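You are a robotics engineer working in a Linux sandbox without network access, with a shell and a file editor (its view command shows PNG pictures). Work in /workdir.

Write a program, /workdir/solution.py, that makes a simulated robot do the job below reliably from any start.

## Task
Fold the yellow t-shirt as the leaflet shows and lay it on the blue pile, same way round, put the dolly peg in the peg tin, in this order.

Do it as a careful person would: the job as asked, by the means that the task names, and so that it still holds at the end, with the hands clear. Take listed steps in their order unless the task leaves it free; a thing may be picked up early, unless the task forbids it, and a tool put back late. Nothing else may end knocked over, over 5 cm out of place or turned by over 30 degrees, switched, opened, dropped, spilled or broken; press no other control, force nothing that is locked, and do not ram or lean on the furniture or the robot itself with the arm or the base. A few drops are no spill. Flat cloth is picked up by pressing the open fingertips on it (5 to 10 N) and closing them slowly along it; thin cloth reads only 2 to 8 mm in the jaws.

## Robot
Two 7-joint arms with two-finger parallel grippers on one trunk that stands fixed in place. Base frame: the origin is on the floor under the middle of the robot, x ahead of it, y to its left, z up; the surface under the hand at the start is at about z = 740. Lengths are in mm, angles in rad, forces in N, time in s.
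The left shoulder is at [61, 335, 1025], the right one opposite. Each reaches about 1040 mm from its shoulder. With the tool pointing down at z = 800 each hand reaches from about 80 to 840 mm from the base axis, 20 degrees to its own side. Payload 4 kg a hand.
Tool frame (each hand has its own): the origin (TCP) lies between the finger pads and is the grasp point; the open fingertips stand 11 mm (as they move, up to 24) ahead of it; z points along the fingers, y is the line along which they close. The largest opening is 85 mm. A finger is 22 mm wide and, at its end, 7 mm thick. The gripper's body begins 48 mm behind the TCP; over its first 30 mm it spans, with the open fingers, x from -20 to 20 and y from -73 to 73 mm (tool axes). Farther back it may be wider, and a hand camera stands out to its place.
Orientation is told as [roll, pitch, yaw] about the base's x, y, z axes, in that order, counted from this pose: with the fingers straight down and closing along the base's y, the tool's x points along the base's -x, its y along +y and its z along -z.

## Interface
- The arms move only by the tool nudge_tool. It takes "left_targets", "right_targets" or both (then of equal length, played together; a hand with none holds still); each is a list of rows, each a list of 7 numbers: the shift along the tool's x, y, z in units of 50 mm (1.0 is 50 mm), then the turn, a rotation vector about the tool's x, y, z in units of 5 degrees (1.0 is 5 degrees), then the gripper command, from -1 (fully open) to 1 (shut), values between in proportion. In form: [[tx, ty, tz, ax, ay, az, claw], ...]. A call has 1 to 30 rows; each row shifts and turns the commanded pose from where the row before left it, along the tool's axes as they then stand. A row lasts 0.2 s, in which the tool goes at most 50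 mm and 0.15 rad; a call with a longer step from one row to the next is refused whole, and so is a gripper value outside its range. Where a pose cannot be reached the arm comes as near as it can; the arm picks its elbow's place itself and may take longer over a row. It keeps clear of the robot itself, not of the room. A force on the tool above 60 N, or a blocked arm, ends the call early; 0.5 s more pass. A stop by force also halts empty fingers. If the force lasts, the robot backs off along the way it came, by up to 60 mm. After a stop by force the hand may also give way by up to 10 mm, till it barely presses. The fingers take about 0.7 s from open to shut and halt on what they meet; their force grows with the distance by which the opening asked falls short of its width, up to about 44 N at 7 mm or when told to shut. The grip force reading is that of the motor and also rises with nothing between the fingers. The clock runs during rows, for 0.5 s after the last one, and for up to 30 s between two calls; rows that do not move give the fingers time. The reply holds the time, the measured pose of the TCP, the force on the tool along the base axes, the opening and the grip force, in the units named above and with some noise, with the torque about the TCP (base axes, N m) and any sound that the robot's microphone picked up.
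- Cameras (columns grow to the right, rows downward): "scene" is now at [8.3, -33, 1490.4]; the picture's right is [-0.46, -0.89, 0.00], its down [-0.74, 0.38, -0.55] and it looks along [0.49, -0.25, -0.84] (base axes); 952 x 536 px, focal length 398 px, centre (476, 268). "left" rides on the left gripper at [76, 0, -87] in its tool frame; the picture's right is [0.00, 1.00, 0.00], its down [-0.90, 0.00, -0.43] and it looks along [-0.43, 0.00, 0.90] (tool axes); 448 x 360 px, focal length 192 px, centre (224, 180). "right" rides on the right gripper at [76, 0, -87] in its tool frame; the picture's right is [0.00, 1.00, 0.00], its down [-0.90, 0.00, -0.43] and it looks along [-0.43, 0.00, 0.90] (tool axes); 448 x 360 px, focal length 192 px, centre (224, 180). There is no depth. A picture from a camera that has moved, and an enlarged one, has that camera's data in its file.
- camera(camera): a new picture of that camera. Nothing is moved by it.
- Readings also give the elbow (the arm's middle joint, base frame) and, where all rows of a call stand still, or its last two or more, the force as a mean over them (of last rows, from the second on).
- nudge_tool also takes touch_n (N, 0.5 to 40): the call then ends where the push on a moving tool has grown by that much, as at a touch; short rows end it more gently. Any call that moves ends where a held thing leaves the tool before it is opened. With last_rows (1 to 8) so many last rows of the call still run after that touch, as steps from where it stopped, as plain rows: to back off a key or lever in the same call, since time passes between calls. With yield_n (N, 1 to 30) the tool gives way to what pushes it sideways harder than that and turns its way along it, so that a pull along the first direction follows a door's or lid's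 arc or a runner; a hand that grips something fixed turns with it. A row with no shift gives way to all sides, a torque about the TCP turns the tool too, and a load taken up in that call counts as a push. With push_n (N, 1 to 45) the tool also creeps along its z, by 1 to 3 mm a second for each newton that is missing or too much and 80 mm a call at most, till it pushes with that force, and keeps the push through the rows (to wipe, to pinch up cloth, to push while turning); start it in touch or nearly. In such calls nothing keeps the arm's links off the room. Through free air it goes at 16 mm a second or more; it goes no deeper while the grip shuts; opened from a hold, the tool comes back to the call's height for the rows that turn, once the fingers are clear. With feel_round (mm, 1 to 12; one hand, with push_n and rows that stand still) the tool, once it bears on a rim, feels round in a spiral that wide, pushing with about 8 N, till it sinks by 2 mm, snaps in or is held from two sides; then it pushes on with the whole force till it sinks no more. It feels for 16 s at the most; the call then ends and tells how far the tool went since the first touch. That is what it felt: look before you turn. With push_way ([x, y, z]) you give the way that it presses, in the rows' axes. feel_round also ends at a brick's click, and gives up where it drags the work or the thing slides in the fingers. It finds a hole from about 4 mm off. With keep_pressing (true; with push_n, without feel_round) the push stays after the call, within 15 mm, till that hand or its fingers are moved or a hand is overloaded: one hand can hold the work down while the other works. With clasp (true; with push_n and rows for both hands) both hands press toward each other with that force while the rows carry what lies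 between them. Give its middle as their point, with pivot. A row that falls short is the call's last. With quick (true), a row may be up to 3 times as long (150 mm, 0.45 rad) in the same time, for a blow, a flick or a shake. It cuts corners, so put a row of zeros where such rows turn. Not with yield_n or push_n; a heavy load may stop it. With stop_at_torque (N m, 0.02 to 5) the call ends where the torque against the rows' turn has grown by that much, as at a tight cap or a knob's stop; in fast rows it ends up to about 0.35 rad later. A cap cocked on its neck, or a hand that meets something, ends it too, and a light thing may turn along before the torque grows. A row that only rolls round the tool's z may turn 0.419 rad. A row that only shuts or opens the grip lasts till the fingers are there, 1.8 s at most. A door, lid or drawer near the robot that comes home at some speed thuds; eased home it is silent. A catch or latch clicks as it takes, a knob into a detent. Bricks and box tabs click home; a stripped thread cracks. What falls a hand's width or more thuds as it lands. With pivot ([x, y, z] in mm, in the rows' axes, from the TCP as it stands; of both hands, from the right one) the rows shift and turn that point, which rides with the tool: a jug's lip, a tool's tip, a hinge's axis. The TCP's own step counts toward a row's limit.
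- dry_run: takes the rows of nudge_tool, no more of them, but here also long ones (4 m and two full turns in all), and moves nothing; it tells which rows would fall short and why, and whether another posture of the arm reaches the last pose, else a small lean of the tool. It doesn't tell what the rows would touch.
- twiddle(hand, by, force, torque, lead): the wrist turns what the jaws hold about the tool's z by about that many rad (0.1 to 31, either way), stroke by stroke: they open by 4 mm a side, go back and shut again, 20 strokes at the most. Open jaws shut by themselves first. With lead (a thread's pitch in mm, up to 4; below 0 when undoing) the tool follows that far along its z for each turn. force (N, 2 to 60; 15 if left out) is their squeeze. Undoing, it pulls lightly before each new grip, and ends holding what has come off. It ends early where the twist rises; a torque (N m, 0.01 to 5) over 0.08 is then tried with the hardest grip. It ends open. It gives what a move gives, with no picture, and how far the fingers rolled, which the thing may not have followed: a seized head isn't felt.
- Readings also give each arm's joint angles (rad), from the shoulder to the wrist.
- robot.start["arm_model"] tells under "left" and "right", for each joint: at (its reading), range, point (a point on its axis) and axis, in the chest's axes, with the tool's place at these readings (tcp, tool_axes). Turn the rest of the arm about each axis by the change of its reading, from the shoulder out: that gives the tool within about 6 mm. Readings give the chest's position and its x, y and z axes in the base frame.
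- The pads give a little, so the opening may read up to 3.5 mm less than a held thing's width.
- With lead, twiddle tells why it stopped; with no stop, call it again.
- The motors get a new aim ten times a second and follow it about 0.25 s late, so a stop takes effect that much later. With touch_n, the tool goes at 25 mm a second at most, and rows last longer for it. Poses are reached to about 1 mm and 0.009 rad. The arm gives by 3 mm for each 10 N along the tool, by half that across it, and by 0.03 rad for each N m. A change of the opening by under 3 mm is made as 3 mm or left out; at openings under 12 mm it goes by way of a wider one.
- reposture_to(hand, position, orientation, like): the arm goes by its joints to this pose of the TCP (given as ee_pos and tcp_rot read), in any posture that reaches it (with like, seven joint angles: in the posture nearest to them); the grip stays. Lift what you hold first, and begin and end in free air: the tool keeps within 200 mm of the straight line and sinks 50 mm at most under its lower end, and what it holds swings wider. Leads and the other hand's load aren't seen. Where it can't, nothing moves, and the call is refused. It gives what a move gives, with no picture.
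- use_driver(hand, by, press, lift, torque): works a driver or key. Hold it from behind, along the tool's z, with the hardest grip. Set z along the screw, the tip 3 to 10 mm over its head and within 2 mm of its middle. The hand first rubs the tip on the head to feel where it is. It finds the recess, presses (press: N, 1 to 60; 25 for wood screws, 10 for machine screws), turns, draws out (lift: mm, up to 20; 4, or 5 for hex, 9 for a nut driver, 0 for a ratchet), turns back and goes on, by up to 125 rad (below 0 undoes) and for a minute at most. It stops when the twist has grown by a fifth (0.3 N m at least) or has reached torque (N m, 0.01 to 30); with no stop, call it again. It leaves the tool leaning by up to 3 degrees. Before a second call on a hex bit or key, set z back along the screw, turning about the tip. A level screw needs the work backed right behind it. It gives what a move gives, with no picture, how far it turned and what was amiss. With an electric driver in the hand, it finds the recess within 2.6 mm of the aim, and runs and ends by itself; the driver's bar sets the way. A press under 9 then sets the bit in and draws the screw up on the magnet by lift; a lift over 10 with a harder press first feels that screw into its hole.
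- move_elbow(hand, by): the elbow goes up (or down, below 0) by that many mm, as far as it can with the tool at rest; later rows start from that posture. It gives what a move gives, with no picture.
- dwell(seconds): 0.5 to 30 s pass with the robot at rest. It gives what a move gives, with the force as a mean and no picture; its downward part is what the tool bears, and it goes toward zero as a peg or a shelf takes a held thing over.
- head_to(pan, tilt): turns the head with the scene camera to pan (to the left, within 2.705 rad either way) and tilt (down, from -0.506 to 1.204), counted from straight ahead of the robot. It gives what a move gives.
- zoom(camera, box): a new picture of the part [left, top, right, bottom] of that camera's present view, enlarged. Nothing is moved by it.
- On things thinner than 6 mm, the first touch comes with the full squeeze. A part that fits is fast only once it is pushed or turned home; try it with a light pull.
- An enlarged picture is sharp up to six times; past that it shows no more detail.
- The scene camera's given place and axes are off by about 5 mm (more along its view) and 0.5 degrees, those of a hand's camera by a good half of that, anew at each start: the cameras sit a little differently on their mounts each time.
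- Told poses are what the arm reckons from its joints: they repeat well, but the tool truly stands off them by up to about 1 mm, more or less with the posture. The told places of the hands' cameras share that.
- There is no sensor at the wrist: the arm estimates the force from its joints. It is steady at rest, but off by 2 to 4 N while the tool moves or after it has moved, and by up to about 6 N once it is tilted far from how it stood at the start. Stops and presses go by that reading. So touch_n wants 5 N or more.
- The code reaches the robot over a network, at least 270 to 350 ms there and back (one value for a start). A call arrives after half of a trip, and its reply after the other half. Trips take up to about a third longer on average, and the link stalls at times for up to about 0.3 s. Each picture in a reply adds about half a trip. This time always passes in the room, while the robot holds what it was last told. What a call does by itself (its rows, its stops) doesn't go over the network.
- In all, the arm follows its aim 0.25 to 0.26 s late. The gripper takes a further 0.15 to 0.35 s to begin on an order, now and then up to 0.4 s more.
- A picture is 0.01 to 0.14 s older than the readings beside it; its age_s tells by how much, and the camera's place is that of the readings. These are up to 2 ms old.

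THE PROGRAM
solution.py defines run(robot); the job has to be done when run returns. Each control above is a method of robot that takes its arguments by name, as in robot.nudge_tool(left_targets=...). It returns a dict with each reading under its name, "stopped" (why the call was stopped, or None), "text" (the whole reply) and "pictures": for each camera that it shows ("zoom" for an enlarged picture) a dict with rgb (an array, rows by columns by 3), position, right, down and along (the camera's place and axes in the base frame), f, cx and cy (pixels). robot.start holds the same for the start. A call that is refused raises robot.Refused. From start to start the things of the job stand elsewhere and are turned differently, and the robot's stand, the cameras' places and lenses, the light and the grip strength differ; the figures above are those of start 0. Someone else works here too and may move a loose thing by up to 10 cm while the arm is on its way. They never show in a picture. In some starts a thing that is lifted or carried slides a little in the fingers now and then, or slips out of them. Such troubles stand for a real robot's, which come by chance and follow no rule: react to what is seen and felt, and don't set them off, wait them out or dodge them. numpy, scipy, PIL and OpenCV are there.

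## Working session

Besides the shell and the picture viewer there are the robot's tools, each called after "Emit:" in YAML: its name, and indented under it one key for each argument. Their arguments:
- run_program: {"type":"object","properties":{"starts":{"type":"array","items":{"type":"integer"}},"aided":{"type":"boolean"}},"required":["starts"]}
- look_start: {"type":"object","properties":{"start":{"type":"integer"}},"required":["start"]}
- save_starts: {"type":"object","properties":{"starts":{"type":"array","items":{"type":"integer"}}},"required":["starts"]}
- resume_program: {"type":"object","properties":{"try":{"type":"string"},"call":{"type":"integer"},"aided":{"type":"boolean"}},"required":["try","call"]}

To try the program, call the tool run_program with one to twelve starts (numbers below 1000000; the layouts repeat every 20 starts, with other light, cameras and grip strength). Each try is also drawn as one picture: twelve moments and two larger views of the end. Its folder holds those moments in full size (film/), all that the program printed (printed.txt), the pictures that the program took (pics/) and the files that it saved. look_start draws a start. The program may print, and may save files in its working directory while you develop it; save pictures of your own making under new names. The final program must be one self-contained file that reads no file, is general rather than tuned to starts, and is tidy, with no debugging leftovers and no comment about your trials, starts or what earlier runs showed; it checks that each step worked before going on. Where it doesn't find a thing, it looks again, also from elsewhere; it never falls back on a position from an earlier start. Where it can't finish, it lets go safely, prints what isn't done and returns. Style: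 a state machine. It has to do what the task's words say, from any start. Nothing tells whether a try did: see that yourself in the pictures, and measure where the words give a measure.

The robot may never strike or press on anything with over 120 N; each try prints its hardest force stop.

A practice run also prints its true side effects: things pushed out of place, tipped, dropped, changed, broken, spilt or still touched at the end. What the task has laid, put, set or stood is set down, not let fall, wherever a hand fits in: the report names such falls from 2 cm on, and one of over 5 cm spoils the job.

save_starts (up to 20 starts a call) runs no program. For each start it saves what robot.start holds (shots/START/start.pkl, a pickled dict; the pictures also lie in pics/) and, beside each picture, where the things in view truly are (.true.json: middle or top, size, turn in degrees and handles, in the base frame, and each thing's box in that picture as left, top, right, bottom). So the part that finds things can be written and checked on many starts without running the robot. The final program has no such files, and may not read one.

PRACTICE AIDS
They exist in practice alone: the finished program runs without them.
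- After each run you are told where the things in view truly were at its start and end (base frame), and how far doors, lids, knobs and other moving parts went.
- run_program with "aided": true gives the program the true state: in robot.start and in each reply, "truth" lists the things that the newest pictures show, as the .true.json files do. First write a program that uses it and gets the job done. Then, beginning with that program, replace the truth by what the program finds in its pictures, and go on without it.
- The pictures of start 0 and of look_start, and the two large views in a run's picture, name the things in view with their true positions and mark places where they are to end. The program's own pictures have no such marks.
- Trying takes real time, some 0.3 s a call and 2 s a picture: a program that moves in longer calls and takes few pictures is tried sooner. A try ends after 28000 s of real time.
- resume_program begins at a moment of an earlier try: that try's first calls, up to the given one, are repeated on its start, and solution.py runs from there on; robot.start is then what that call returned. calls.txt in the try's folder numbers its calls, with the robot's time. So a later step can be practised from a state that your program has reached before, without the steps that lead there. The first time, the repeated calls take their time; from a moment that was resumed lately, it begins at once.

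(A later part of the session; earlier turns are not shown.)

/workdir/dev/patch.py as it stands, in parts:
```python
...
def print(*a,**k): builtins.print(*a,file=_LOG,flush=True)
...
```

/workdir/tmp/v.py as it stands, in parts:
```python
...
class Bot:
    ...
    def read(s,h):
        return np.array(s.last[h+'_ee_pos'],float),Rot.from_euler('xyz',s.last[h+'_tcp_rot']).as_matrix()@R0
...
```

```bash
cd /workdir && sed -n 372,780p core.py
```

```text
        self.trail = None
        self.move(keys)

    def reposture(self, hand):
        p = rest_pose(hand)
        try:
            self.reading = self.robot.reposture_to(
                hand=hand, position=tcp(p).tolist(),
                orientation=Rotation.from_matrix(axes(p) @ FINGERS_DOWN).as_euler("xyz").tolist(),
                like=[-0.46, 0.33, 0.0, 1.9, 0.0, 1.0, 2.03])
        except self.robot.Refused:
            return False
        self.now[hand] = self.measured(hand, p[3], self.now[hand][6])
        return distance(self.now[hand][:3], p[:3]) < 12

    def rest(self, *hands):
        """Brings hands to their rest, in the posture from which all steps begin."""
        for hand in hands or SIDE:
            if not self.reposture(hand):
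                self.move({hand: [alter(self.now[hand], z=TABLE + 200), rest_pose(hand)]})
                self.reposture(hand)

    def withdraw(self, last=None):
        """Moves the hands apart and to their rest; `last` has to unwind on its way."""
        keys = {}
        for hand, p in self.now.items():
            outward = SIDE[hand] * np.clip(SIDE[hand] * (rest_pose(hand)[1] - p[1]), 0, 80)
            keys[hand] = [alter(p, (min(0, 520 - p[0]), outward), z=TABLE + 140)]
        if last:
            keys[last] = [rest_pose(last)]
        self.move(keys)
        self.rest(*sorted(SIDE, key=lambda hand: hand == last))


# ---------------------------------------------------------------- seeing
# Pictures are mapped onto level planes, at one pixel to the millimetre.

ORIGIN = np.array([100.0, -850.0])
GRID = np.stack(np.mgrid[0:850, 0:1650], -1) + ORIGIN
WORK_AREA = (abs(GRID[..., 0] - 480) < 200) & (abs(GRID[..., 1] + 100) < 600)
CAMERAS = ("scene", "left", "right")


class View:
    """A picture and its camera; `fix` corrects the camera's place and turn."""

    def __init__(self, picture, camera, fix=np.zeros(6)):
        self.picture, self.camera = picture, camera
        told = np.array([picture["right"], picture["down"], picture["along"]], float).T
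        self.place = np.array(picture["position"], float) + told @ fix[:3]
        self.axes = told @ Rotation.from_rotvec(fix[3:], degrees=True).as_matrix()
        self.centre = np.array([picture["cx"], picture["cy"]]) - 0.5

    def pixels(self, xy, z):
        q = (np.concatenate([xy, np.full(xy.shape[:-1] + (1,), z)], -1) - self.place) @ self.axes
        return self.centre + self.picture["f"] * q[..., :2] / np.maximum(q[..., 2:], 1.0)

    def on_plane(self, pixels, z):
        rays = np.c_[(pixels - self.centre) / self.picture["f"], np.ones(len(pixels))] @ self.axes.T
        return self.place[:2] + rays[:, :2] * (z - self.place[2]) / rays[:, 2:]

    def channels(self, z):
        uv = self.pixels(GRID, z).astype("f4")
        plane = cv2.remap(self.picture["rgb"], uv[..., 0], uv[..., 1], cv2.INTER_LINEAR)
        return cv2.GaussianBlur(plane.astype("f4"), (0, 0), 1.0).transpose(2, 0, 1)


def morph(mask, operation, size):
    disc = cv2.getStructuringElement(cv2.MORPH_ELLIPSE, (size, size))
    return cv2.morphologyEx(mask.astype("u1"), operation, disc) > 0


def opened(mask, size):
    return morph(mask, cv2.MORPH_OPEN, size)


def closed(mask, size):
    return morph(mask, cv2.MORPH_CLOSE, size)


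def outlines(mask, least_area):
    """The borders of the mask's patches, the largest first."""
    contours = cv2.findContours(mask.astype("u1"), cv2.RETR_EXTERNAL, cv2.CHAIN_APPROX_NONE)[0]
    return [contour[:, 0, ::-1] + ORIGIN for contour in sorted(contours, key=cv2.contourArea, reverse=True)
            if cv2.contourArea(contour) > least_area]


def filled(outline):
    mask = np.zeros(GRID.shape[:2], "u1")
    return cv2.fillPoly(mask, [np.round(outline - ORIGIN)[:, ::-1].astype("i4")], 1) > 0


def yellow(r, g, b):
    score = g - 1.25 * b
    sure = opened((score > 0.22 * g + 12) & (r > 0.9 * g) & (r < 1.4 * g), 7)
    if not sure.any():
        return sure
    return opened((score > 0.4 * np.median(score[sure])) & (r > 0.85 * g) & (r < 1.5 * g), 5)


def blue(r, g, b):
    return opened((b > 1.3 * r + 4) & (b > 1.1 * g), 7)


def red(r, g, b):
    return opened(closed((r > 1.75 * g) & (r > 1.75 * b) & (r > 25), 9), 5)


def wood(r, g, b):
    """Bare table: about as warm in colour as most of what is in the middle of the work area."""
    plain = (g > 25) & (r < 1.6 * g) & (b > 0.58 * g) & (b < 1.15 * g)
    warmth = r / np.maximum(b, 1)
    sample = warmth[plain & WORK_AREA]
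    return plain & (warmth > np.median(sample) / 1.22) if sample.size else plain


def shirt_edges(view, z=CLOTH):
    """The yellow cloth's outline, and which of its points lie against bare table."""
    channels = view.channels(z)
    found = outlines(yellow(*channels), 5000)
    if not found:
        return None
    outward = normals(found[0])
    i, j = np.clip(found[0] + 6 * outward - ORIGIN, 0, np.array(GRID.shape[:2]) - 1).astype(int).T
    return found[0] + 0.5 * outward, wood(*channels)[i, j]


def find_shirt(view, z=CLOTH):
    """The cloth's outline, if most of it is in plain sight."""
    edges = shirt_edges(view, z)
    return edges[0] if edges and edges[1].mean() > 0.6 else None


def shows_print(view, outline):
    return np.sum(red(*view.channels(CLOTH)) & filled(outline)) > 1500


def find_bundle(view, colour, low, high, margin):
    """A folded shirt, collar away from the robot: what has its colour both at its foot and at its top."""
    for outline in outlines(colour(*view.channels(low)) & colour(*view.channels(high)), 20000):
        bundle = Bundle(outline, 180)
        if (abs(2 * bundle.half - FOLDED_WIDTH) < margin and abs(bundle.length - FOLDED_LENGTH) < margin
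                and bundle.area > (1 - margin / 150) * 2 * bundle.half * bundle.length):
            return bundle
    return None


def find_pile(view):
    return find_bundle(view, blue, TABLE + 4, PILE_TOP - 6, margin=20)


def find_shirt_on_pile(view):
    return find_bundle(view, yellow, PILE_TOP + 4, PILE_TOP + 22, margin=50)


def find_tin(view):
    """What is red at the height of the rim, and red or behind the pile at the tin's foot."""
    foot = view.channels(TABLE + 2)
    for outline in outlines(red(*view.channels(TIN_RIM)) & closed(red(*foot) | blue(*foot) | yellow(*foot), 9), 4000):
        box = bounding_box(outline)
        hull = cv2.contourArea(cv2.convexHull(outline.astype("f4")))
        if 126 < box.length < 152 and 64 < box.width < 88 and hull > 0.85 * box.length * box.width:
            return box
    return None


def peg_candidates(view):
    """Short bars of wood that are warmer in colour than what lies round them, each with its likeness to the peg."""
    r, g, b = view.channels(TABLE + 12)
    table = wood(r, g, b)
    if not table.any():
        return []
    warmth = np.clip(r - b, 0, 255) * (r < 1.65 * g)
    contrast = warmth / np.maximum(cv2.medianBlur(warmth.astype("u1"), 61), 0.9 * np.median(warmth[table])) - 1
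    shirt = morph(opened((b < 0.58 * g) & (r < 1.45 * g), 19), cv2.MORPH_DILATE, 11)
    ground = table | shirt | red(r, g, b) | blue(r, g, b)
    bars = []
    for least in (0.2, 0.33, 0.5):
        for outline in outlines(opened(closed(opened((contrast > least) & ~shirt, 3), 11), 7), 600):
            box = bounding_box(outline)
            if 72 < box.length < 112 and 10 < box.width < 32:
                inside = filled(outline)
                around = morph(inside, cv2.MORPH_DILATE, 31) & ~inside
                size = np.exp(-((box.length - 93) / 22) ** 2 - ((box.width - 18) / 16) ** 2)
                solid = inside.sum() / (box.length * box.width)
                bars.append((min(contrast[inside].mean(), 0.7) * size * solid ** 2 * ground[around].mean() ** 2, box))
    return bars


def find_peg(view, plausible=lambda centre: True):
    bars = [bar for bar in peg_candidates(view) if bar[0] > 0.12 and plausible(bar[1].centre)]
    return max(bars, key=lambda bar: bar[0])[1] if bars else None


def find_free_spot(view, wish, barred=False):
    """The place next to `wish` with bare table all round it."""
    bare = closed(wood(*view.channels(TABLE)), 15) & ~np.asarray(barred)
    spots = GRID[cv2.distanceTransform(bare.astype("u1"), cv2.DIST_L2, 5) > 65]
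    gaps = np.linalg.norm(spots - wish, axis=1)
    return spots[np.argmin(gaps)] if np.any(gaps < 150) else None


def calibrate(views):
    """Corrections of the cameras' mounts that make the shirt's outline agree with the first view."""
    spread = np.array([[5, 5, 8, 0.5, 0.5, 0.5]] + [[3, 3, 4, 0.3, 0.3, 0.3]] * 2).ravel()
    seen = [(view, shirt_edges(view)) for view in views]
    seen = [(view, view.pixels(edges[0], CLOTH), edges[1]) for view, edges in seen if edges]

    def on_table(fixes, k, pick=slice(None)):
        view, pixels, _ = seen[k]
        fix = fixes.reshape(3, 6)[CAMERAS.index(view.camera)]
        return View(view.picture, view.camera, fix).on_plane(pixels[pick], CLOTH)

    def misfit(fixes):
        gaps = [np.sum((on_table(fixes, k, i) - on_table(fixes, 0, j)) * outward[j], 1) / 3 for k, i, j in pairs]
        return np.concatenate(gaps + [0.7 * fixes / spread])

    fixes = np.zeros(18)
    for gate in (25, 12, 6, 4):
        reference, free = on_table(fixes, 0), np.flatnonzero(seen[0][2])
        outward, tree, pairs = normals(reference), cKDTree(reference[free]), []
        for k in range(1, len(seen)):
            points = on_table(fixes, k)
            gap, j = tree.query(points)
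            alike = np.sum(normals(points) * outward[free[j]], 1) > 0.85
            i = np.flatnonzero(seen[k][2] & (gap < gate) & alike)[::4]
            pairs.append((k, i, free[j[i]]))
        fixes = least_squares(misfit, fixes, loss="soft_l1", x_scale=spread).x
    return dict(zip(CAMERAS, fixes.reshape(3, 6)))


class Eyes:
    """Takes pictures, and looks from other places for what they do not show."""

    def __init__(self, robot, arms):
        self.robot, self.arms = robot, arms
        self.fix = {camera: np.zeros(6) for camera in CAMERAS}
        self.last = self.scene = None

    def turn_head(self, pan=HEAD_PAN):
        self.robot.head_to(pan=pan, tilt=HEAD_TILT)

    def look(self, camera="scene"):
        self.last = View(self.robot.camera(camera=camera)["pictures"][camera], camera, self.fix[camera])
        if camera == "scene":
            self.scene = self.last
        return self.last

    def look_closely(self, centre, reach):
        corners = self.scene.pixels(centre + reach * np.array([[1, 1], [1, -1], [-1, 1], [-1, -1]]), TABLE)
        size = np.array(self.scene.picture["rgb"].shape[1::-1]) - 1
        box = np.clip([corners.min(0), corners.max(0)], 0, size).astype(int).ravel().tolist()
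        self.last = View(self.robot.zoom(camera="scene", box=box)["pictures"]["zoom"], "scene", self.fix["scene"])
        return self.last

    def search(self, name, find, first=None):
        """What `find` makes of the first view that shows the thing. The hands must be free."""
        found = find(first or self.look())
        for attempt in (self.with_hands_raised, self.with_head_turned, self.with_hand_cameras):
            if found is None:
                found = attempt(find)
        if found is None:
            raise Trouble(f"the {name} is not to be seen")
        return found

    def with_hands_raised(self, find):
        self.arms.move({hand: [alter(rest_pose(hand), up=170)] for hand in SIDE})
        found = find(self.look())
        self.arms.move({hand: [rest_pose(hand)] for hand in SIDE})
        return found

    def with_head_turned(self, find):
        found = None
        for pan in (HEAD_PAN + 0.6, HEAD_PAN - 0.6):
            if found is None:
                self.turn_head(pan)
                found = find(self.look())
        self.turn_head()
        self.look()
        return found

    def with_hand_cameras(self, find):
        found = None
        for hand, side in SIDE.items():
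            for y in (500, 330, 160):
                if found is None:
                    self.arms.move({hand: [pose((450, side * y), TABLE + 230, side * 90, opening=85)]})
                    found = find(self.look(hand))
            self.arms.rest(hand)
        return found

    def check_unmoved(self, outline, z=CLOTH):
        edges = shirt_edges(self.look(), z)
        if edges and edges[1].any() and np.percentile(cKDTree(outline).query(edges[0][edges[1]])[0], 70) > 6:
            raise Trouble("the shirt has been moved")


# ---------------------------------------------------------------- the job

class State(Enum):
    SURVEY = "find the things"
    CLEAR_PEG = "move the peg out of the shirt's way"
    TURN_FACE_DOWN = "spread the shirt face down"
    FOLD_RIGHT = "fold its right side in"
    FOLD_LEFT = "fold its left side in"
    FOLD_HEM = "fold its hem up to the collar"
    LAY_ON_PILE = "turn it over onto the pile"
    CHECK_PILE = "check that it lies square on the pile"
    LOOK_FOR_PEG = "find the peg"
    PASS_PEG = "bring the peg within reach of the right hand"
    PEG_TO_TIN = "put the peg in the tin"
    DONE = "done"


AFTER_TROUBLE = {State.CLEAR_PEG: State.SURVEY, State.TURN_FACE_DOWN: State.SURVEY,
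                 State.PASS_PEG: State.LOOK_FOR_PEG, State.PEG_TO_TIN: State.LOOK_FOR_PEG}


class Job:
    """The state machine: each state is a method that does its step and names the next state."""

    def __init__(self, robot):
        self.robot = robot
        self.arms = Arms(robot)
        self.eyes = Eyes(robot, self.arms)
        self.start_views = [View(robot.start["pictures"][hand], hand) for hand in SIDE]
        self.visits = Counter()
        self.overview = self.shirt = self.spread = self.pile = self.peg = None
        self.place = None           # where the collar of the face-down shirt is to lie
        self.peg_hand = None        # the hand that holds the peg

    def run(self):
        state = State.SURVEY
        while state is not State.DONE:
            self.visits[state] += 1
            if self.visits[state] > ATTEMPTS * (2 if state in AFTER_TROUBLE.values() else 1):
                steps = list(State)
                print("Not done:", "; ".join(step.value for step in steps[steps.index(state):-1]))
                return
            try:
                state = getattr(self, state.name.lower())()
            except (Trouble, ValueError, self.robot.Refused) as trouble:
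                print(f"Could not {state.value}: {trouble}")
                self.let_go_safely()
                state = AFTER_TROUBLE.get(state, state)

    def let_go_safely(self):
        """Sets down whatever is held and takes the hands away; goes on even if a part fails."""
        arms = self.arms

        def put_down():
            if arms.trail:
                arms.take_back()
            elif self.peg_hand and self.holds_peg():
                arms.touch_down(self.peg_hand, TABLE + PEG_GRIP - 3)

        def lift_off():
            opened_hands = {hand: alter(p, opening=max(p[6], 28)) for hand, p in arms.now.items()}
            arms.release({hand: [p] * 4 + [alter(p, z=max(p[2], TABLE + 140))] for hand, p in opened_hands.items()})

        for part in (put_down, lift_off, arms.withdraw):
            try:
                part()
            except (Trouble, self.robot.Refused) as trouble:
                print(f"While letting go: {trouble}")
        self.peg_hand, self.start_views = None, []

    # -------- the shirt

    def survey(self):
        self.eyes.turn_head()
        self.arms.rest()
        outline, self.overview = self.eyes.search("shirt", find_shirt), self.eyes.last
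        if not shows_print(self.overview, outline):
            self.spread = self.look_at_shirt(Garment, CLOTH, outline.mean(0))
            return State.FOLD_RIGHT
        self.measure_spread_shirt([])
        self.pile = self.eyes.search("pile", find_pile)
        if not self.pile.collar_is_back():
            print("The pile's collar does not seem to point away from the robot.")
        hem = self.shirt.at(self.shirt.foot(self.shirt.middle), self.shirt.middle)
        sleeve_span = np.ptp(self.shirt.v) / 2
        self.place = np.array([hem[0] + np.interp(hem[0], [190, 350], [25, -5]),
                               max(0, self.pile.outline[:, 1].max() + sleeve_span + 16)])
        self.peg = self.eyes.search("peg", find_peg)
        return State.CLEAR_PEG if self.swept_by_shirt(ends_of(self.peg)).any() else State.TURN_FACE_DOWN

    def measure_spread_shirt(self, more_views):
        told = [View(view.picture, view.camera) for view in [self.overview] + self.start_views + more_views]
        self.eyes.fix = calibrate(told)
        self.overview = View(told[0].picture, told[0].camera, self.eyes.fix[told[0].camera])
        self.shirt = Garment(shirt_edges(self.overview)[0], 180)

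    def swept_by_shirt(self, points):
        """Which points the shirt will cover or brush as it is turned face down."""
        by_sleeve = points[..., 0] < self.place[0] + 0.58 * self.shirt.length
        middle = max(self.place[1], self.shirt.outline[:, 1].mean())
        edge = np.where(by_sleeve, self.place[1] + np.ptp(self.shirt.v) / 2, middle + self.shirt.half)
        return points[..., 1] < edge + 35

    def look_at_shirt(self, kind, z, centre=None):
        """The face-down shirt, with u running away from the robot."""
        view = self.eyes.look_closely(self.spread.outline.mean(0) if centre is None else centre, 295)
        return kind(self.eyes.search("shirt", lambda v: find_shirt(v, z), view), 0)

    def shoulder_pinches(self):
        shirt, poses = self.shirt, {}
        for hand, side in SIDE.items():
            v = shirt.middle - side * SHOULDER_GRIP
```

Emit:
resume_program:
  try: "013_start46"
  call: 44
  aided: true

```text
start 46: the program ran to its end; ended at 109 s after 11 calls; force stops 0; side effects: none; picture: runs/014_start46/film.png
truly, at the start (base frame, mm): yellow t-shirt middle [469.0, 37.0, 742.0], its own corners (two of the hem, then the upper outer ends) [[238.0, 204.0, 742.0], [237.0, -129.0, 742.0], [583.0, -216.0, 743.0], [585.0, 289.0, 743.0]], the middle of its top edge [672.0, 36.0, 742.0], 100% lying open; dolly peg middle [292.0, 329.0, 748.0], turned -128.0 degrees; peg tin top [565.0, -350.0, 744.0], turned -90.0 degrees; folded blue t-shirt middle [339.0, -274.0, 771.0], turned -93.0 degrees; peg tin middle [565.0, -350.0, 757.0], turned -90.0 degrees; folded blue t-shirt middle [337.0, -273.0, 750.0], turned -95.0 degrees; leaflet middle [819.0, -48.0, 873.0], turned -90.0 degrees
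truly, at the end (base frame, mm): yellow t-shirt middle [447.0, 133.0, 746.0], its own corners (two of the hem, then the upper outer ends) [[692.0, 244.0, 742.0], [642.0, 61.0, 763.0], [319.0, 158.0, 767.0], [362.0, 341.0, 746.0]], the middle of its top edge [260.0, 105.0, 742.0], 69% lying open; dolly peg middle [588.0, 406.0, 748.0], turned -90.0 degrees; peg tin top [565.0, -350.0, 744.0], turned -90.0 degrees; peg tin middle [565.0, -350.0, 757.0], turned -90.0 degrees; folded blue t-shirt middle [339.0, -274.0, 771.0], turned -93.0 degrees; folded blue t-shirt middle [337.0, -273.0, 750.0], turned -95.0 degrees; leaflet middle [819.0, -48.0, 873.0], turned -90.0 degrees; bar of soap middle [840.0, -500.0, 755.0], turned -96.0 degrees
```

```bash
cd /workdir && ls runs/014_start46 runs/014_start46/pics && cat runs/014_start46/log.txt; python3 - <<'E'
from PIL import Image
import glob
fs=sorted(glob.glob('runs/014_start46/pics/*.png'))
print(fs)
z=[f for f in fs if 'zoom' in f][-3:]; r=[f for f in fs if 'right' in f][-3:]
W=Image.new('RGB',(1800,1000))
for i,f in enumerate(z):
    im=Image.open(f); im.thumbnail((600,560)); W.paste(im,(600*i,0))
for i,f in enumerate(r):
    im=Image.open(f).resize((560,450)); W.paste(im,(600*i,550))
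W.save('tmp/a.png')
E
```

```text
runs/014_start46:
calls.txt
film
film.png
log.txt
pics
printed.txt
solution.py

runs/014_start46/pics:
059_scene.json
059_scene.png
060_zoom.json
060_zoom.png
061_right.json
061_right.png
063_scene.json
063_scene.png
064_zoom.json
064_zoom.png
065_right.json
065_right.png
067_scene.json
067_scene.png
068_zoom.json
068_zoom.png
069_right.json
069_right.png
[-2.0, 0.7, 5.0] 2.7
 t=102.1 real=382 
    l [308.6 133.  859.  240.  -19.9   2.3  22. ] tip[308.3 133.2 857.7] F[-0.4, -0.6, -0.7] w22.1 g0.0 j[0.13, 0.29, -0.96, 2.42, -2.08, -0.6, 0.14] 
    r [666.3  72.  859.   -0.3 -25.3  21.6  22. ] tip[665.8  72.  854.1] F[0.5, 1.6, 0.8] w21.6 g0.0 j[0.8, 1.19, -0.18, 0.54, 0.74, 1.46, 2.17]
[0.5, 1.6, 0.8] 21.6
 t=106.9 real=396 
    l [308.6 133.  859.  240.  -19.9   2.3  22. ] tip[308.4 133.5 857.5] F[0.0, 0.1, 0.3] w22.1 g0.1 j[0.13, 0.29, -0.96, 2.42, -2.08, -0.6, 0.14] 
    r [ 533.2 -214.   869.5  -45.1  -12.6   10.8   26. ] tip[ 533.5 -213.8  869.3] F[-1.1, 2.1, -1.2] w24.8 g0.0 j[0.29, 0.51, -0.18, 1.78, 0.5, 0.8, 1.57]
[-1.1, 2.1, -1.2] 24.8
['runs/014_start46/pics/059_scene.png', 'runs/014_start46/pics/060_zoom.png', 'runs/014_start46/pics/061_right.png', 'runs/014_start46/pics/063_scene.png', 'runs/014_start46/pics/064_zoom.png', 'runs/014_start46/pics/065_right.png', 'runs/014_start46/pics/067_scene.png', 'runs/014_start46/pics/068_zoom.png', 'runs/014_start46/pics/069_right.png']
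```

View /workdir/tmp/a.png

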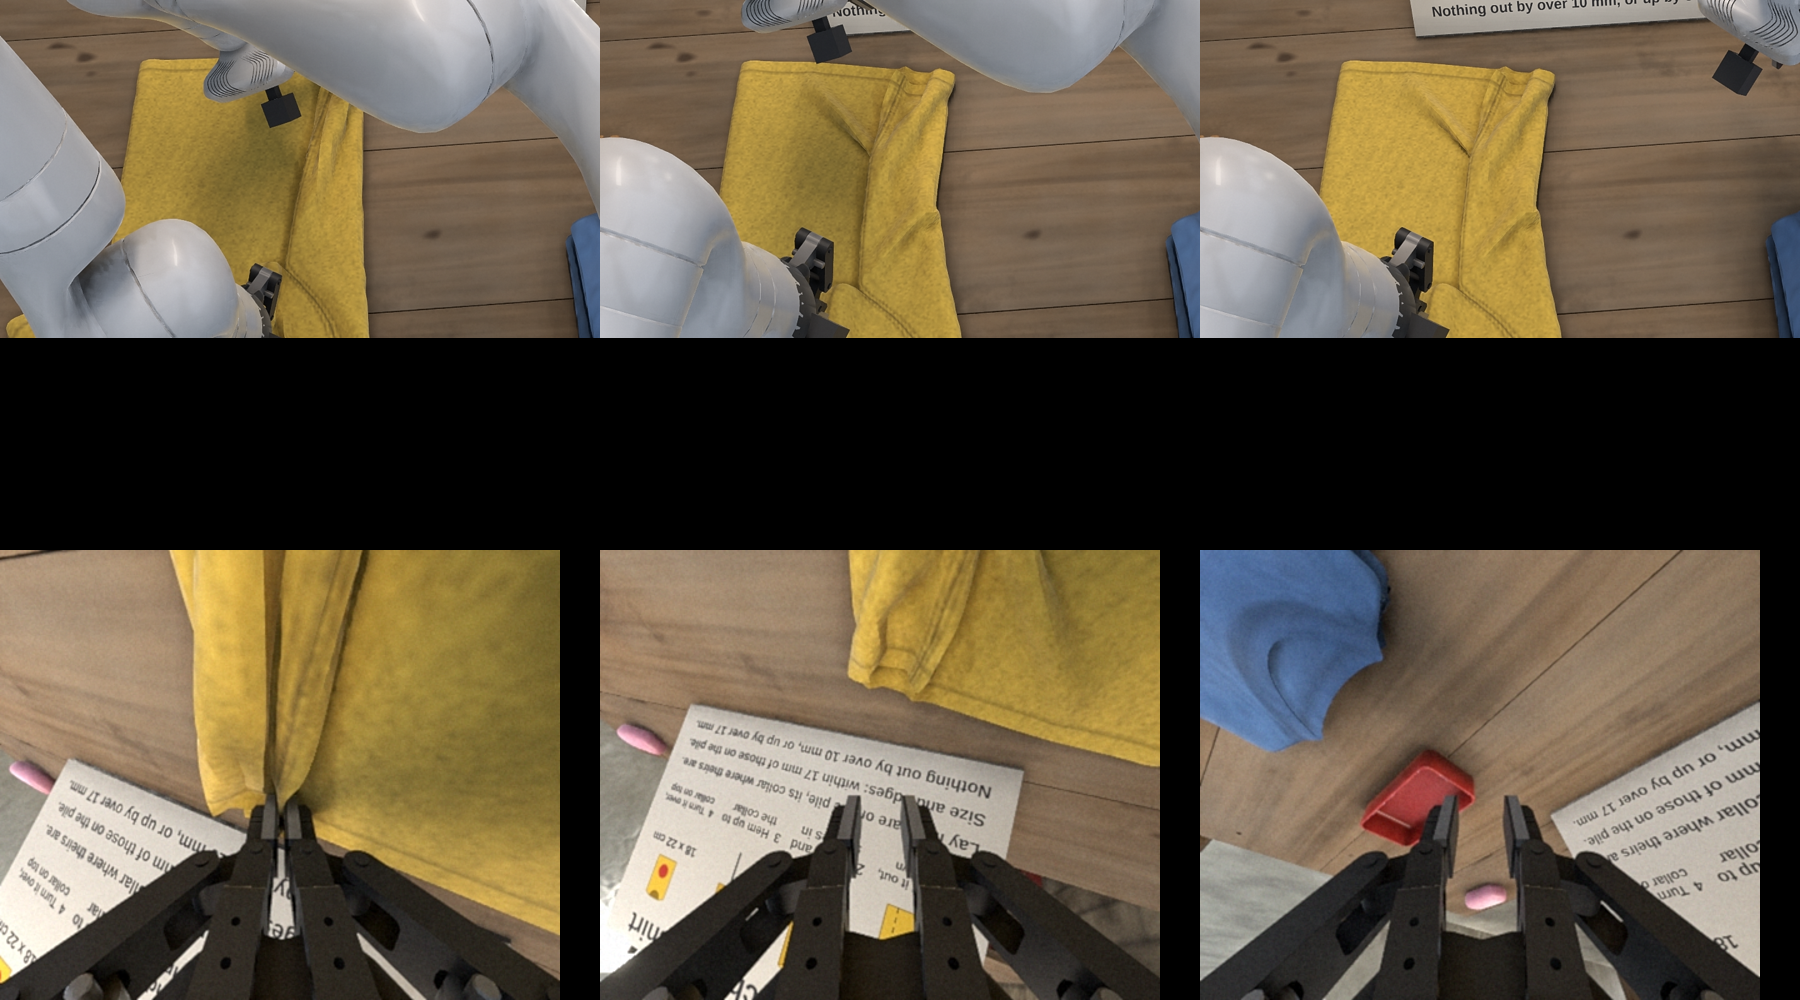

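```bash
cd /workdir && for s in 40 42 43 44 45 46 49 51 52 53 54 55; do echo == $s; grep -A2 -E "^carry<fold_side|^release<slip_off<fold_side" runs/013_start$s/log.txt | grep -v '^--' | awk 'NR==3||NR==6||NR==8||NR==11' | cut -c1-190; done
```

```text
== 40
    r [722.4 -67.5 752.    1.  -19.   31.8   0. ] tip[721.6 -68.  751.9] F[-1.4, 2.0, 5.2] w3.2 g30.7 j[0.64, 1.36, -0.11, 0.54, 0.77, 1.41, 2.31]
    r [721.7 -28.5 859.    1.  -23.5  27.9  22. ] tip[721.6 -29.3 853.5] F[-0.6, 1.1, 2.0] w22.4 g0.1 j[0.67, 1.2, -0.13, 0.56, 0.76, 1.45, 2.33]
    l [718.1  47.6 752.   -0.9 -20.3 -30.4   0. ] tip[716.9  48.8 748.9] F[-2.4, 0.8, 5.1] w3.2 g31.6 j[0.65, 1.35, -0.13, 0.55, 0.78, 1.39, 2.28] 
    l [717.5   8.6 859.   -0.9 -24.7 -26.4  22. ] tip[716.7   9.5 854.7] F[-1.1, 0.1, -0.9] w22.0 g0.0 j[0.69, 1.19, -0.14, 0.56, 0.77, 1.43, 2.28] 
== 42
    r [636.8 -47.9 752.   -1.5 -10.6  36.8   0. ] tip[635.3 -49.1 748. ] F[0.3, -3.2, -0.4] w2.9 g24.6 j[0.71, 1.36, -0.14, 0.56, 0.71, 1.59, 2.23]
    r [637.9  -8.9 859.   -1.5 -15.2  32.2  22. ] tip[637.2  -9.9 856.3] F[1.2, -1.5, 0.1] w21.6 g0.0 j[0.75, 1.2, -0.15, 0.55, 0.7, 1.65, 2.26]
    l [640.1  60.1 752.   -5.1 -11.5 -39.1   0. ] tip[639.3  61.1 749.5] F[-1.9, 1.5, 4.7] w2.4 g22.1 j[0.72, 1.37, -0.13, 0.57, 0.75, 1.6, 2.34] 
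    l [636.6  21.2 859.   -5.1 -15.4 -35.2  22. ] tip[636.3  20.8 856.6] F[0.7, -0.2, -0.9] w22.3 g0.0 j[0.75, 1.2, -0.14, 0.56, 0.73, 1.67, 2.38] 
== 43
    r [745.  -55.2 752.   -0.4 -22.4  28.8   0. ] tip[744.1 -56.2 750. ] F[-2.0, -1.5, 4.8] w2.4 g34.1 j[0.63, 1.36, -0.1, 0.52, 0.76, 1.35, 2.27]
    r [745.2 -16.2 859.   -0.4 -27.   24.9  22. ] tip[745.3 -17.1 855.2] F[-2.1, -0.8, 0.8] w22.4 g0.0 j[0.66, 1.2, -0.11, 0.55, 0.75, 1.37, 2.29]
    l [745.5  58.5 758.1  -3.4 -21.8 -28.2   0. ] tip[743.2  60.2 749.5] F[0.5, -0.2, 0.4] w3.2 g33.7 j[0.61, 1.35, -0.14, 0.55, 0.78, 1.33, 2.34] 
    l [745.4  57.7 752.   -3.4 -23.  -29.7   0. ] tip[744.9  57.5 751.6] F[0.7, 0.8, -1.6] w3.2 g33.7 j[0.63, 1.35, -0.12, 0.55, 0.8, 1.33, 2.31] 
== 44
    r [644.6 -63.2 758.1  -1.5  -8.9  36.1   0. ] tip[642.8 -65.7 750.1] F[0.7, -1.8, -0.1] w3.2 g28.5 j[0.68, 1.36, -0.13, 0.55, 0.69, 1.6, 2.28]
    r [644.7 -62.4 752.   -1.5  -9.9  37.5   0. ] tip[644.6 -62.1 752.5] F[0.0, -1.7, -0.5] w3.2 g29.1 j[0.69, 1.36, -0.12, 0.55, 0.7, 1.6, 2.26]
    l [294.   43.  859.  240.4 -31.1   9.9  22. ] tip[294.4  43.7 859.2] F[-2.4, -1.5, 1.5] w21.6 g0.0 j[1.12, 0.29, -0.22, 2.45, -1.69, -0.54, -0.57] 
    l [648.   52.1 752.   -4.8 -12.8 -37.8   0. ] tip[647.   52.2 749.4] F[-3.2, 1.7, 3.7] w2.7 g28.4 j[0.71, 1.37, -0.13, 0.54, 0.74, 1.59, 2.34] 
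== 45
    r [705.1 -59.2 758.1  -0.7 -16.1  30.8   0. ] tip[704.2 -61.4 752. ] F[-0.3, -1.7, 0.0] w2.8 g27.6 j[0.64, 1.35, -0.13, 0.52, 0.73, 1.46, 2.3]
    r [705.1 -58.4 752.   -0.7 -17.6  31.9   0. ] tip[704.7 -58.5 751.6] F[0.4, -3.4, -0.4] w2.8 g28.1 j[0.65, 1.34, -0.12, 0.56, 0.75, 1.43, 2.26]
    l [348.7  40.  859.  241.  -31.7  13.8  22. ] tip[349.3  39.5 859.1] F[-0.2, 0.7, 0.8] w21.5 g0.1 j[0.85, 0.33, -0.27, 2.45, -1.3, -0.47, -0.76] 
    l [714.9  57.7 752.   -2.1 -19.2 -31.8   0. ] tip[714.1  59.2 749.4] F[-0.7, 0.0, 6.7] w3.5 g27.5 j[0.65, 1.36, -0.11, 0.54, 0.77, 1.42, 2.3] 
== 46
    r [666.1  33.  752.   -0.3 -20.6  26.8   0. ] tip[665.2  29.9 749.4] F[-2.0, 0.7, 5.0] w2.7 g23.7 j[0.76, 1.35, -0.16, 0.53, 0.75, 1.43, 2.15]
    r [666.4  72.  859.   -0.3 -25.3  21.5  22. ] tip[666.8  72.1 854.1] F[0.0, 1.5, -2.3] w21.6 g0.1 j[0.8, 1.19, -0.18, 0.54, 0.74, 1.45, 2.17]
    l [664.6 144.  765.1  -6.6 -11.2 -31.5   0. ] tip[664.6 144.  765.1] F[-0.6, -1.5, -0.8] w2.3 g27.0 j[0.52, 1.14, -0.16, 0.97, 0.74, 1.3, 2.36] 
    l [651.4 169.2 752.  -28.  -25.8 -31.6   0. ] tip[651.4 170.7 749.9] F[-0.9, -0.4, 2.2] w2.3 g24.0 j[0.52, 1.04, -0.19, 1.42, 1.12, 1.03, 2.23] 
== 49
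    r [680.5 -65.3 752.    1.3 -14.3  35.3   0. ] tip[680.2 -66.6 749. ] F[-0.4, -2.2, 2.1] w3.2 g23.6 j[0.67, 1.36, -0.13, 0.54, 0.75, 1.52, 2.3]
    r [679.5 -26.3 859.    1.3 -18.7  31.2  22. ] tip[679.1 -27.3 855.2] F[-0.5, -0.7, 1.0] w22.1 g0.0 j[0.7, 1.2, -0.14, 0.55, 0.74, 1.57, 2.33]
    l [678.7  47.3 752.   -1.2 -15.6 -33.9   0. ] tip[678.1  48.9 748.8] F[-0.8, 3.0, 5.3] w3.2 g23.8 j[0.69, 1.36, -0.13, 0.55, 0.75, 1.5, 2.28] 
    l [677.9   8.3 859.   -1.2 -20.3 -29.4  22. ] tip[677.5   9.  856.1] F[-1.9, 3.0, -0.5] w22.4 g0.1 j[0.72, 1.19, -0.14, 0.56, 0.74, 1.54, 2.3] 
== 51
    r [733.4 -60.7 752.    2.9 -21.1  30.9   0. ] tip[732.  -62.  749.7] F[-2.3, -0.5, 5.5] w3.0 g25.4 j[0.63, 1.36, -0.12, 0.53, 0.79, 1.38, 2.33]
    r [731.4 -21.8 859.    2.9 -25.6  27.   22. ] tip[730.9 -23.6 853.5] F[-0.1, 0.2, 1.2] w22.0 g0.1 j[0.67, 1.2, -0.13, 0.57, 0.78, 1.41, 2.33]
    l [727.5  58.3 757.7   1.3 -19.1 -28.6   0. ] tip[725.8  60.1 751.2] F[0.7, -0.3, 2.9] w2.7 g29.9 j[0.62, 1.34, -0.13, 0.56, 0.75, 1.37, 2.27] 
    l [727.5  57.5 752.    1.3 -20.1 -30.    0. ] tip[727.2  57.1 752.4] F[0.2, 0.4, 2.3] w2.7 g30.1 j[0.63, 1.35, -0.12, 0.55, 0.76, 1.38, 2.26] 
== 52
    r [631.1 -45.3 752.   -1.4 -10.3  37.1   0. ] tip[630.6 -46.9 748.5] F[-0.5, 0.1, 4.1] w3.1 g33.5 j[0.72, 1.37, -0.14, 0.54, 0.71, 1.62, 2.24]
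    r [632.   -6.3 859.   -1.4 -14.8  32.4  22. ] tip[631.1  -5.4 856.4] F[-0.9, 0.2, -1.4] w22.3 g0.0 j[0.76, 1.2, -0.15, 0.55, 0.71, 1.66, 2.26]
    l [632.7  69.  752.   -4.6 -11.2 -39.2   0. ] tip[631.6  70.5 748. ] F[-0.5, 2.2, 2.1] w3.1 g33.6 j[0.7, 1.34, -0.13, 0.64, 0.74, 1.58, 2.31] 
    l [629.5  30.1 859.   -4.6 -13.7 -36.7  22. ] tip[628.4  30.4 856.5] F[0.8, 0.1, -1.8] w22.0 g0.0 j[0.75, 1.2, -0.14, 0.57, 0.74, 1.69, 2.38] 
== 53
    r [641.2  10.6 752.   -0.6 -16.6  30.7   0. ] tip[640.5   9.1 748.8] F[0.5, -1.7, 4.3] w3.2 g40.3 j[0.76, 1.34, -0.15, 0.56, 0.72, 1.5, 2.17]
    r [641.6  49.6 859.   -0.6 -20.9  25.9  22. ] tip[641.4  49.5 857.9] F[1.6, -1.1, -0.4] w22.0 g0.1 j[0.8, 1.18, -0.16, 0.55, 0.72, 1.55, 2.19]
    l [641.5 116.4 752.   -3.5 -10.4 -39.4   0. ] tip[640.4 118.5 748.2] F[1.5, -0.2, 4.5] w2.8 g40.9 j[0.63, 1.26, -0.12, 0.82, 0.75, 1.47, 2.27] 
    l [639.2  77.5 859.   -3.5 -10.4 -39.4  22. ] tip[638.8  77.6 855.5] F[2.2, 0.8, 1.0] w21.6 g0.2 j[0.69, 1.2, -0.12, 0.6, 0.73, 1.71, 2.42] 
== 54
    r [727.5 -60.4 752.   -0.8 -20.1  30.3   0. ] tip[726.4 -62.4 749. ] F[-1.5, 0.1, 4.4] w2.3 g22.9 j[0.63, 1.35, -0.11, 0.57, 0.77, 1.37, 2.25]
    r [728.  -21.5 859.   -0.8 -24.6  26.4  22. ] tip[727.2 -22.3 854.4] F[-1.5, 0.2, 0.8] w22.4 g0.0 j[0.67, 1.19, -0.13, 0.57, 0.75, 1.41, 2.28]
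    l [726.5  58.9 758.3  -2.5 -19.5 -29.4   0. ] tip[725.9  60.5 753.6] F[-0.9, 1.0, 3.1] w3.1 g22.5 j[0.62, 1.34, -0.14, 0.56, 0.77, 1.38, 2.33] 
    l [726.4  58.  752.   -2.5 -20.7 -30.9   0. ] tip[726.1  58.2 752.2] F[-0.7, 0.5, 3.0] w3.1 g22.9 j[0.64, 1.35, -0.12, 0.55, 0.78, 1.38, 2.31] 
== 55
    r [656.4  -8.4 752.    0.1 -16.6  31.6   0. ] tip[655.7 -10.  747.8] F[-3.7, 2.6, 1.0] w2.4 g36.5 j[0.74, 1.35, -0.14, 0.55, 0.74, 1.5, 2.21]
    r [656.3  30.6 859.    0.1 -21.1  26.9  22. ] tip[656.   30.  856.3] F[-1.2, 0.7, -2.3] w22.4 g0.1 j[0.77, 1.19, -0.16, 0.56, 0.73, 1.54, 2.23]
    l [655.3 104.4 758.3  -2.4  -9.6 -37.1   0. ] tip[653.2 106.4 751. ] F[-0.1, -0.1, 0.0] w2.0 g39.9 j[0.63, 1.3, -0.12, 0.71, 0.72, 1.5, 2.32] 
    l [655.2 103.6 752.   -2.4  -9.7 -39.6   0. ] tip[655.7 104.1 752.4] F[1.2, -0.5, -1.0] w2.0 g40.2 j[0.65, 1.33, -0.1, 0.63, 0.73, 1.56, 2.34] 
```

```bash
cd /workdir && python3 - <<'E'
import re,numpy as np
for s in (40,42,43,44,45,46,49,53,55):
    L=open(f'runs/013_start{s}/log.txt').read().split('\n'); out=[]
    for i,l in enumerate(L):
        if l.startswith('pinch<'):
            j=i+3
            while not L[j].startswith('carry'): j+=1
            d=[]
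            for k in (1,2):
                a=re.findall(r'\[([^\]]*)\]',L[j+k]); p=np.array(a[0].split(),float); t=np.array(a[1].split(),float)
                F=eval(re.findall(r'\[([^\]]*)\]',L[i+k])[2])
                d.append('%+.0f(F%.0f)'%(t[2]-p[2],F[2]))
            out.append(l.split('<')[1].split()[0][:9]+' '+' '.join(d)+('*' if L[j+3].startswith('carry') else ''))
    print(s,' | '.join(out))
E
grep -A2 -E "^pinch<" runs/013_start46/log.txt | cut -c1-150 | head -12
```

```text
40 turn_face -5(F7) -4(F7)* | fold_side -4(F9) -0(F7) | fold_side -3(F6) -2(F7) | fold_hem -4(F7) -3(F7) | lay_on_pi -5(F11) -6(F10)
42 turn_face -4(F6) -4(F7)* | fold_side -3(F8) -4(F7) | fold_side -2(F6) -3(F7) | fold_hem -6(F6) -4(F8) | lay_on_pi -5(F8) -3(F10)
43 turn_face -6(F7) -4(F7)* | fold_side -4(F8) -2(F8) | fold_side -9(F7) -4(F6)* | fold_hem -5(F6) -4(F8) | lay_on_pi -7(F13) -5(F9)
44 turn_face -5(F8) -6(F8)* | fold_side -4(F7) -8(F8)* | fold_side -3(F7) -3(F8) | fold_hem -3(F7) -6(F7) | lay_on_pi -3(F10) -6(F10)
45 turn_face -3(F7) -4(F7)* | fold_side -5(F7) -6(F7)* | fold_side -3(F7) -5(F7) | fold_hem -3(F7) -5(F7) | lay_on_pi -5(F10) -5(F8)
46 turn_face -4(F7) -6(F7)* | fold_side -2(F7) -3(F7) | fold_side +0(F7) +0(F7) | fold_side -2(F7) +0(F0) | lay_on_pi -6(F9) -8(F10)
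49 turn_face -4(F7) -5(F6)* | fold_side -3(F8) -3(F7) | fold_side -3(F7) -4(F7) | fold_hem -3(F7) -4(F7) | lay_on_pi -5(F10) -6(F10)
53 turn_face -4(F7) -4(F7)* | fold_side -2(F7) -3(F8) | fold_side -4(F7) -4(F6) | fold_hem -6(F8) -4(F6) | lay_on_pi -3(F9) -4(F9)
55 turn_face -4(F6) -6(F8)* | fold_side -4(F8) -4(F7) | fold_side -7(F7) -6(F8)* | fold_hem -5(F7) -4(F6) | lay_on_pi -6(F10) -5(F10)
pinch<turn_face_down t=57.9 real=222 
    l [635.3 176.7 743.  112.5   0.    0.    0. ] tip[636.1 174.5 742.6] F[-2.5, -1.0, 7.2] w4.4 g7.0 j[0.23, 0.96, -0.05, 1.26, 0.05, 0.92, 0.89] 
    r [ 634.2 -104.6  743.  -114.     0.     0.     0. ] tip[ 635.1 -102.2  742.9] F[-1.7, 2.6, 6.9] w4.4 g8.5 j[0.35, 1.01, -0.05, 1.15, 0.05, 0.98, 
--
pinch<fold_side<fold_right t=94.3 real=433 
    l [ 341.1 -115.3  747.6  119.3  -12.2   21.8    0. ] tip[ 344.3 -118.4  746.5] F[0.3, -0.2, 6.7] w2.7 g27.6 j[0.82, 0.74, -0.22, 2.06, -0.9, -0.14
    r [665.7 -48.5 744.5  -0.3  -8.    0.    0. ] tip[668.5 -44.8 744.1] F[-1.2, 4.1, 7.1] w2.7 g24.4 j[0.28, 1.08, -0.43, 1.1, 0.55, 0.93, 2.35]
--
pinch<fold_side<fold_left t=129.3 real=553 
    l [675.8 230.6 744.5  -6.4  -7.9   0.9   0. ] tip[678.8 228.7 743.7] F[-2.1, -0.4, 7.3] w2.3 g27.3 j[-0.07, 0.99, -0.45, 1.33, 0.54, 0.79, 2.72] 
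    r [ 355.8  313.5  747.6 -127.5  -15.2  -19.8    0. ] tip[360.1 317.6 746.3] F[-2.2, 1.3, 7.3] w2.7 g26.8 j[1.31, 0.97, 0.22, 1.37, -0.15, 0.39, -0
--
```

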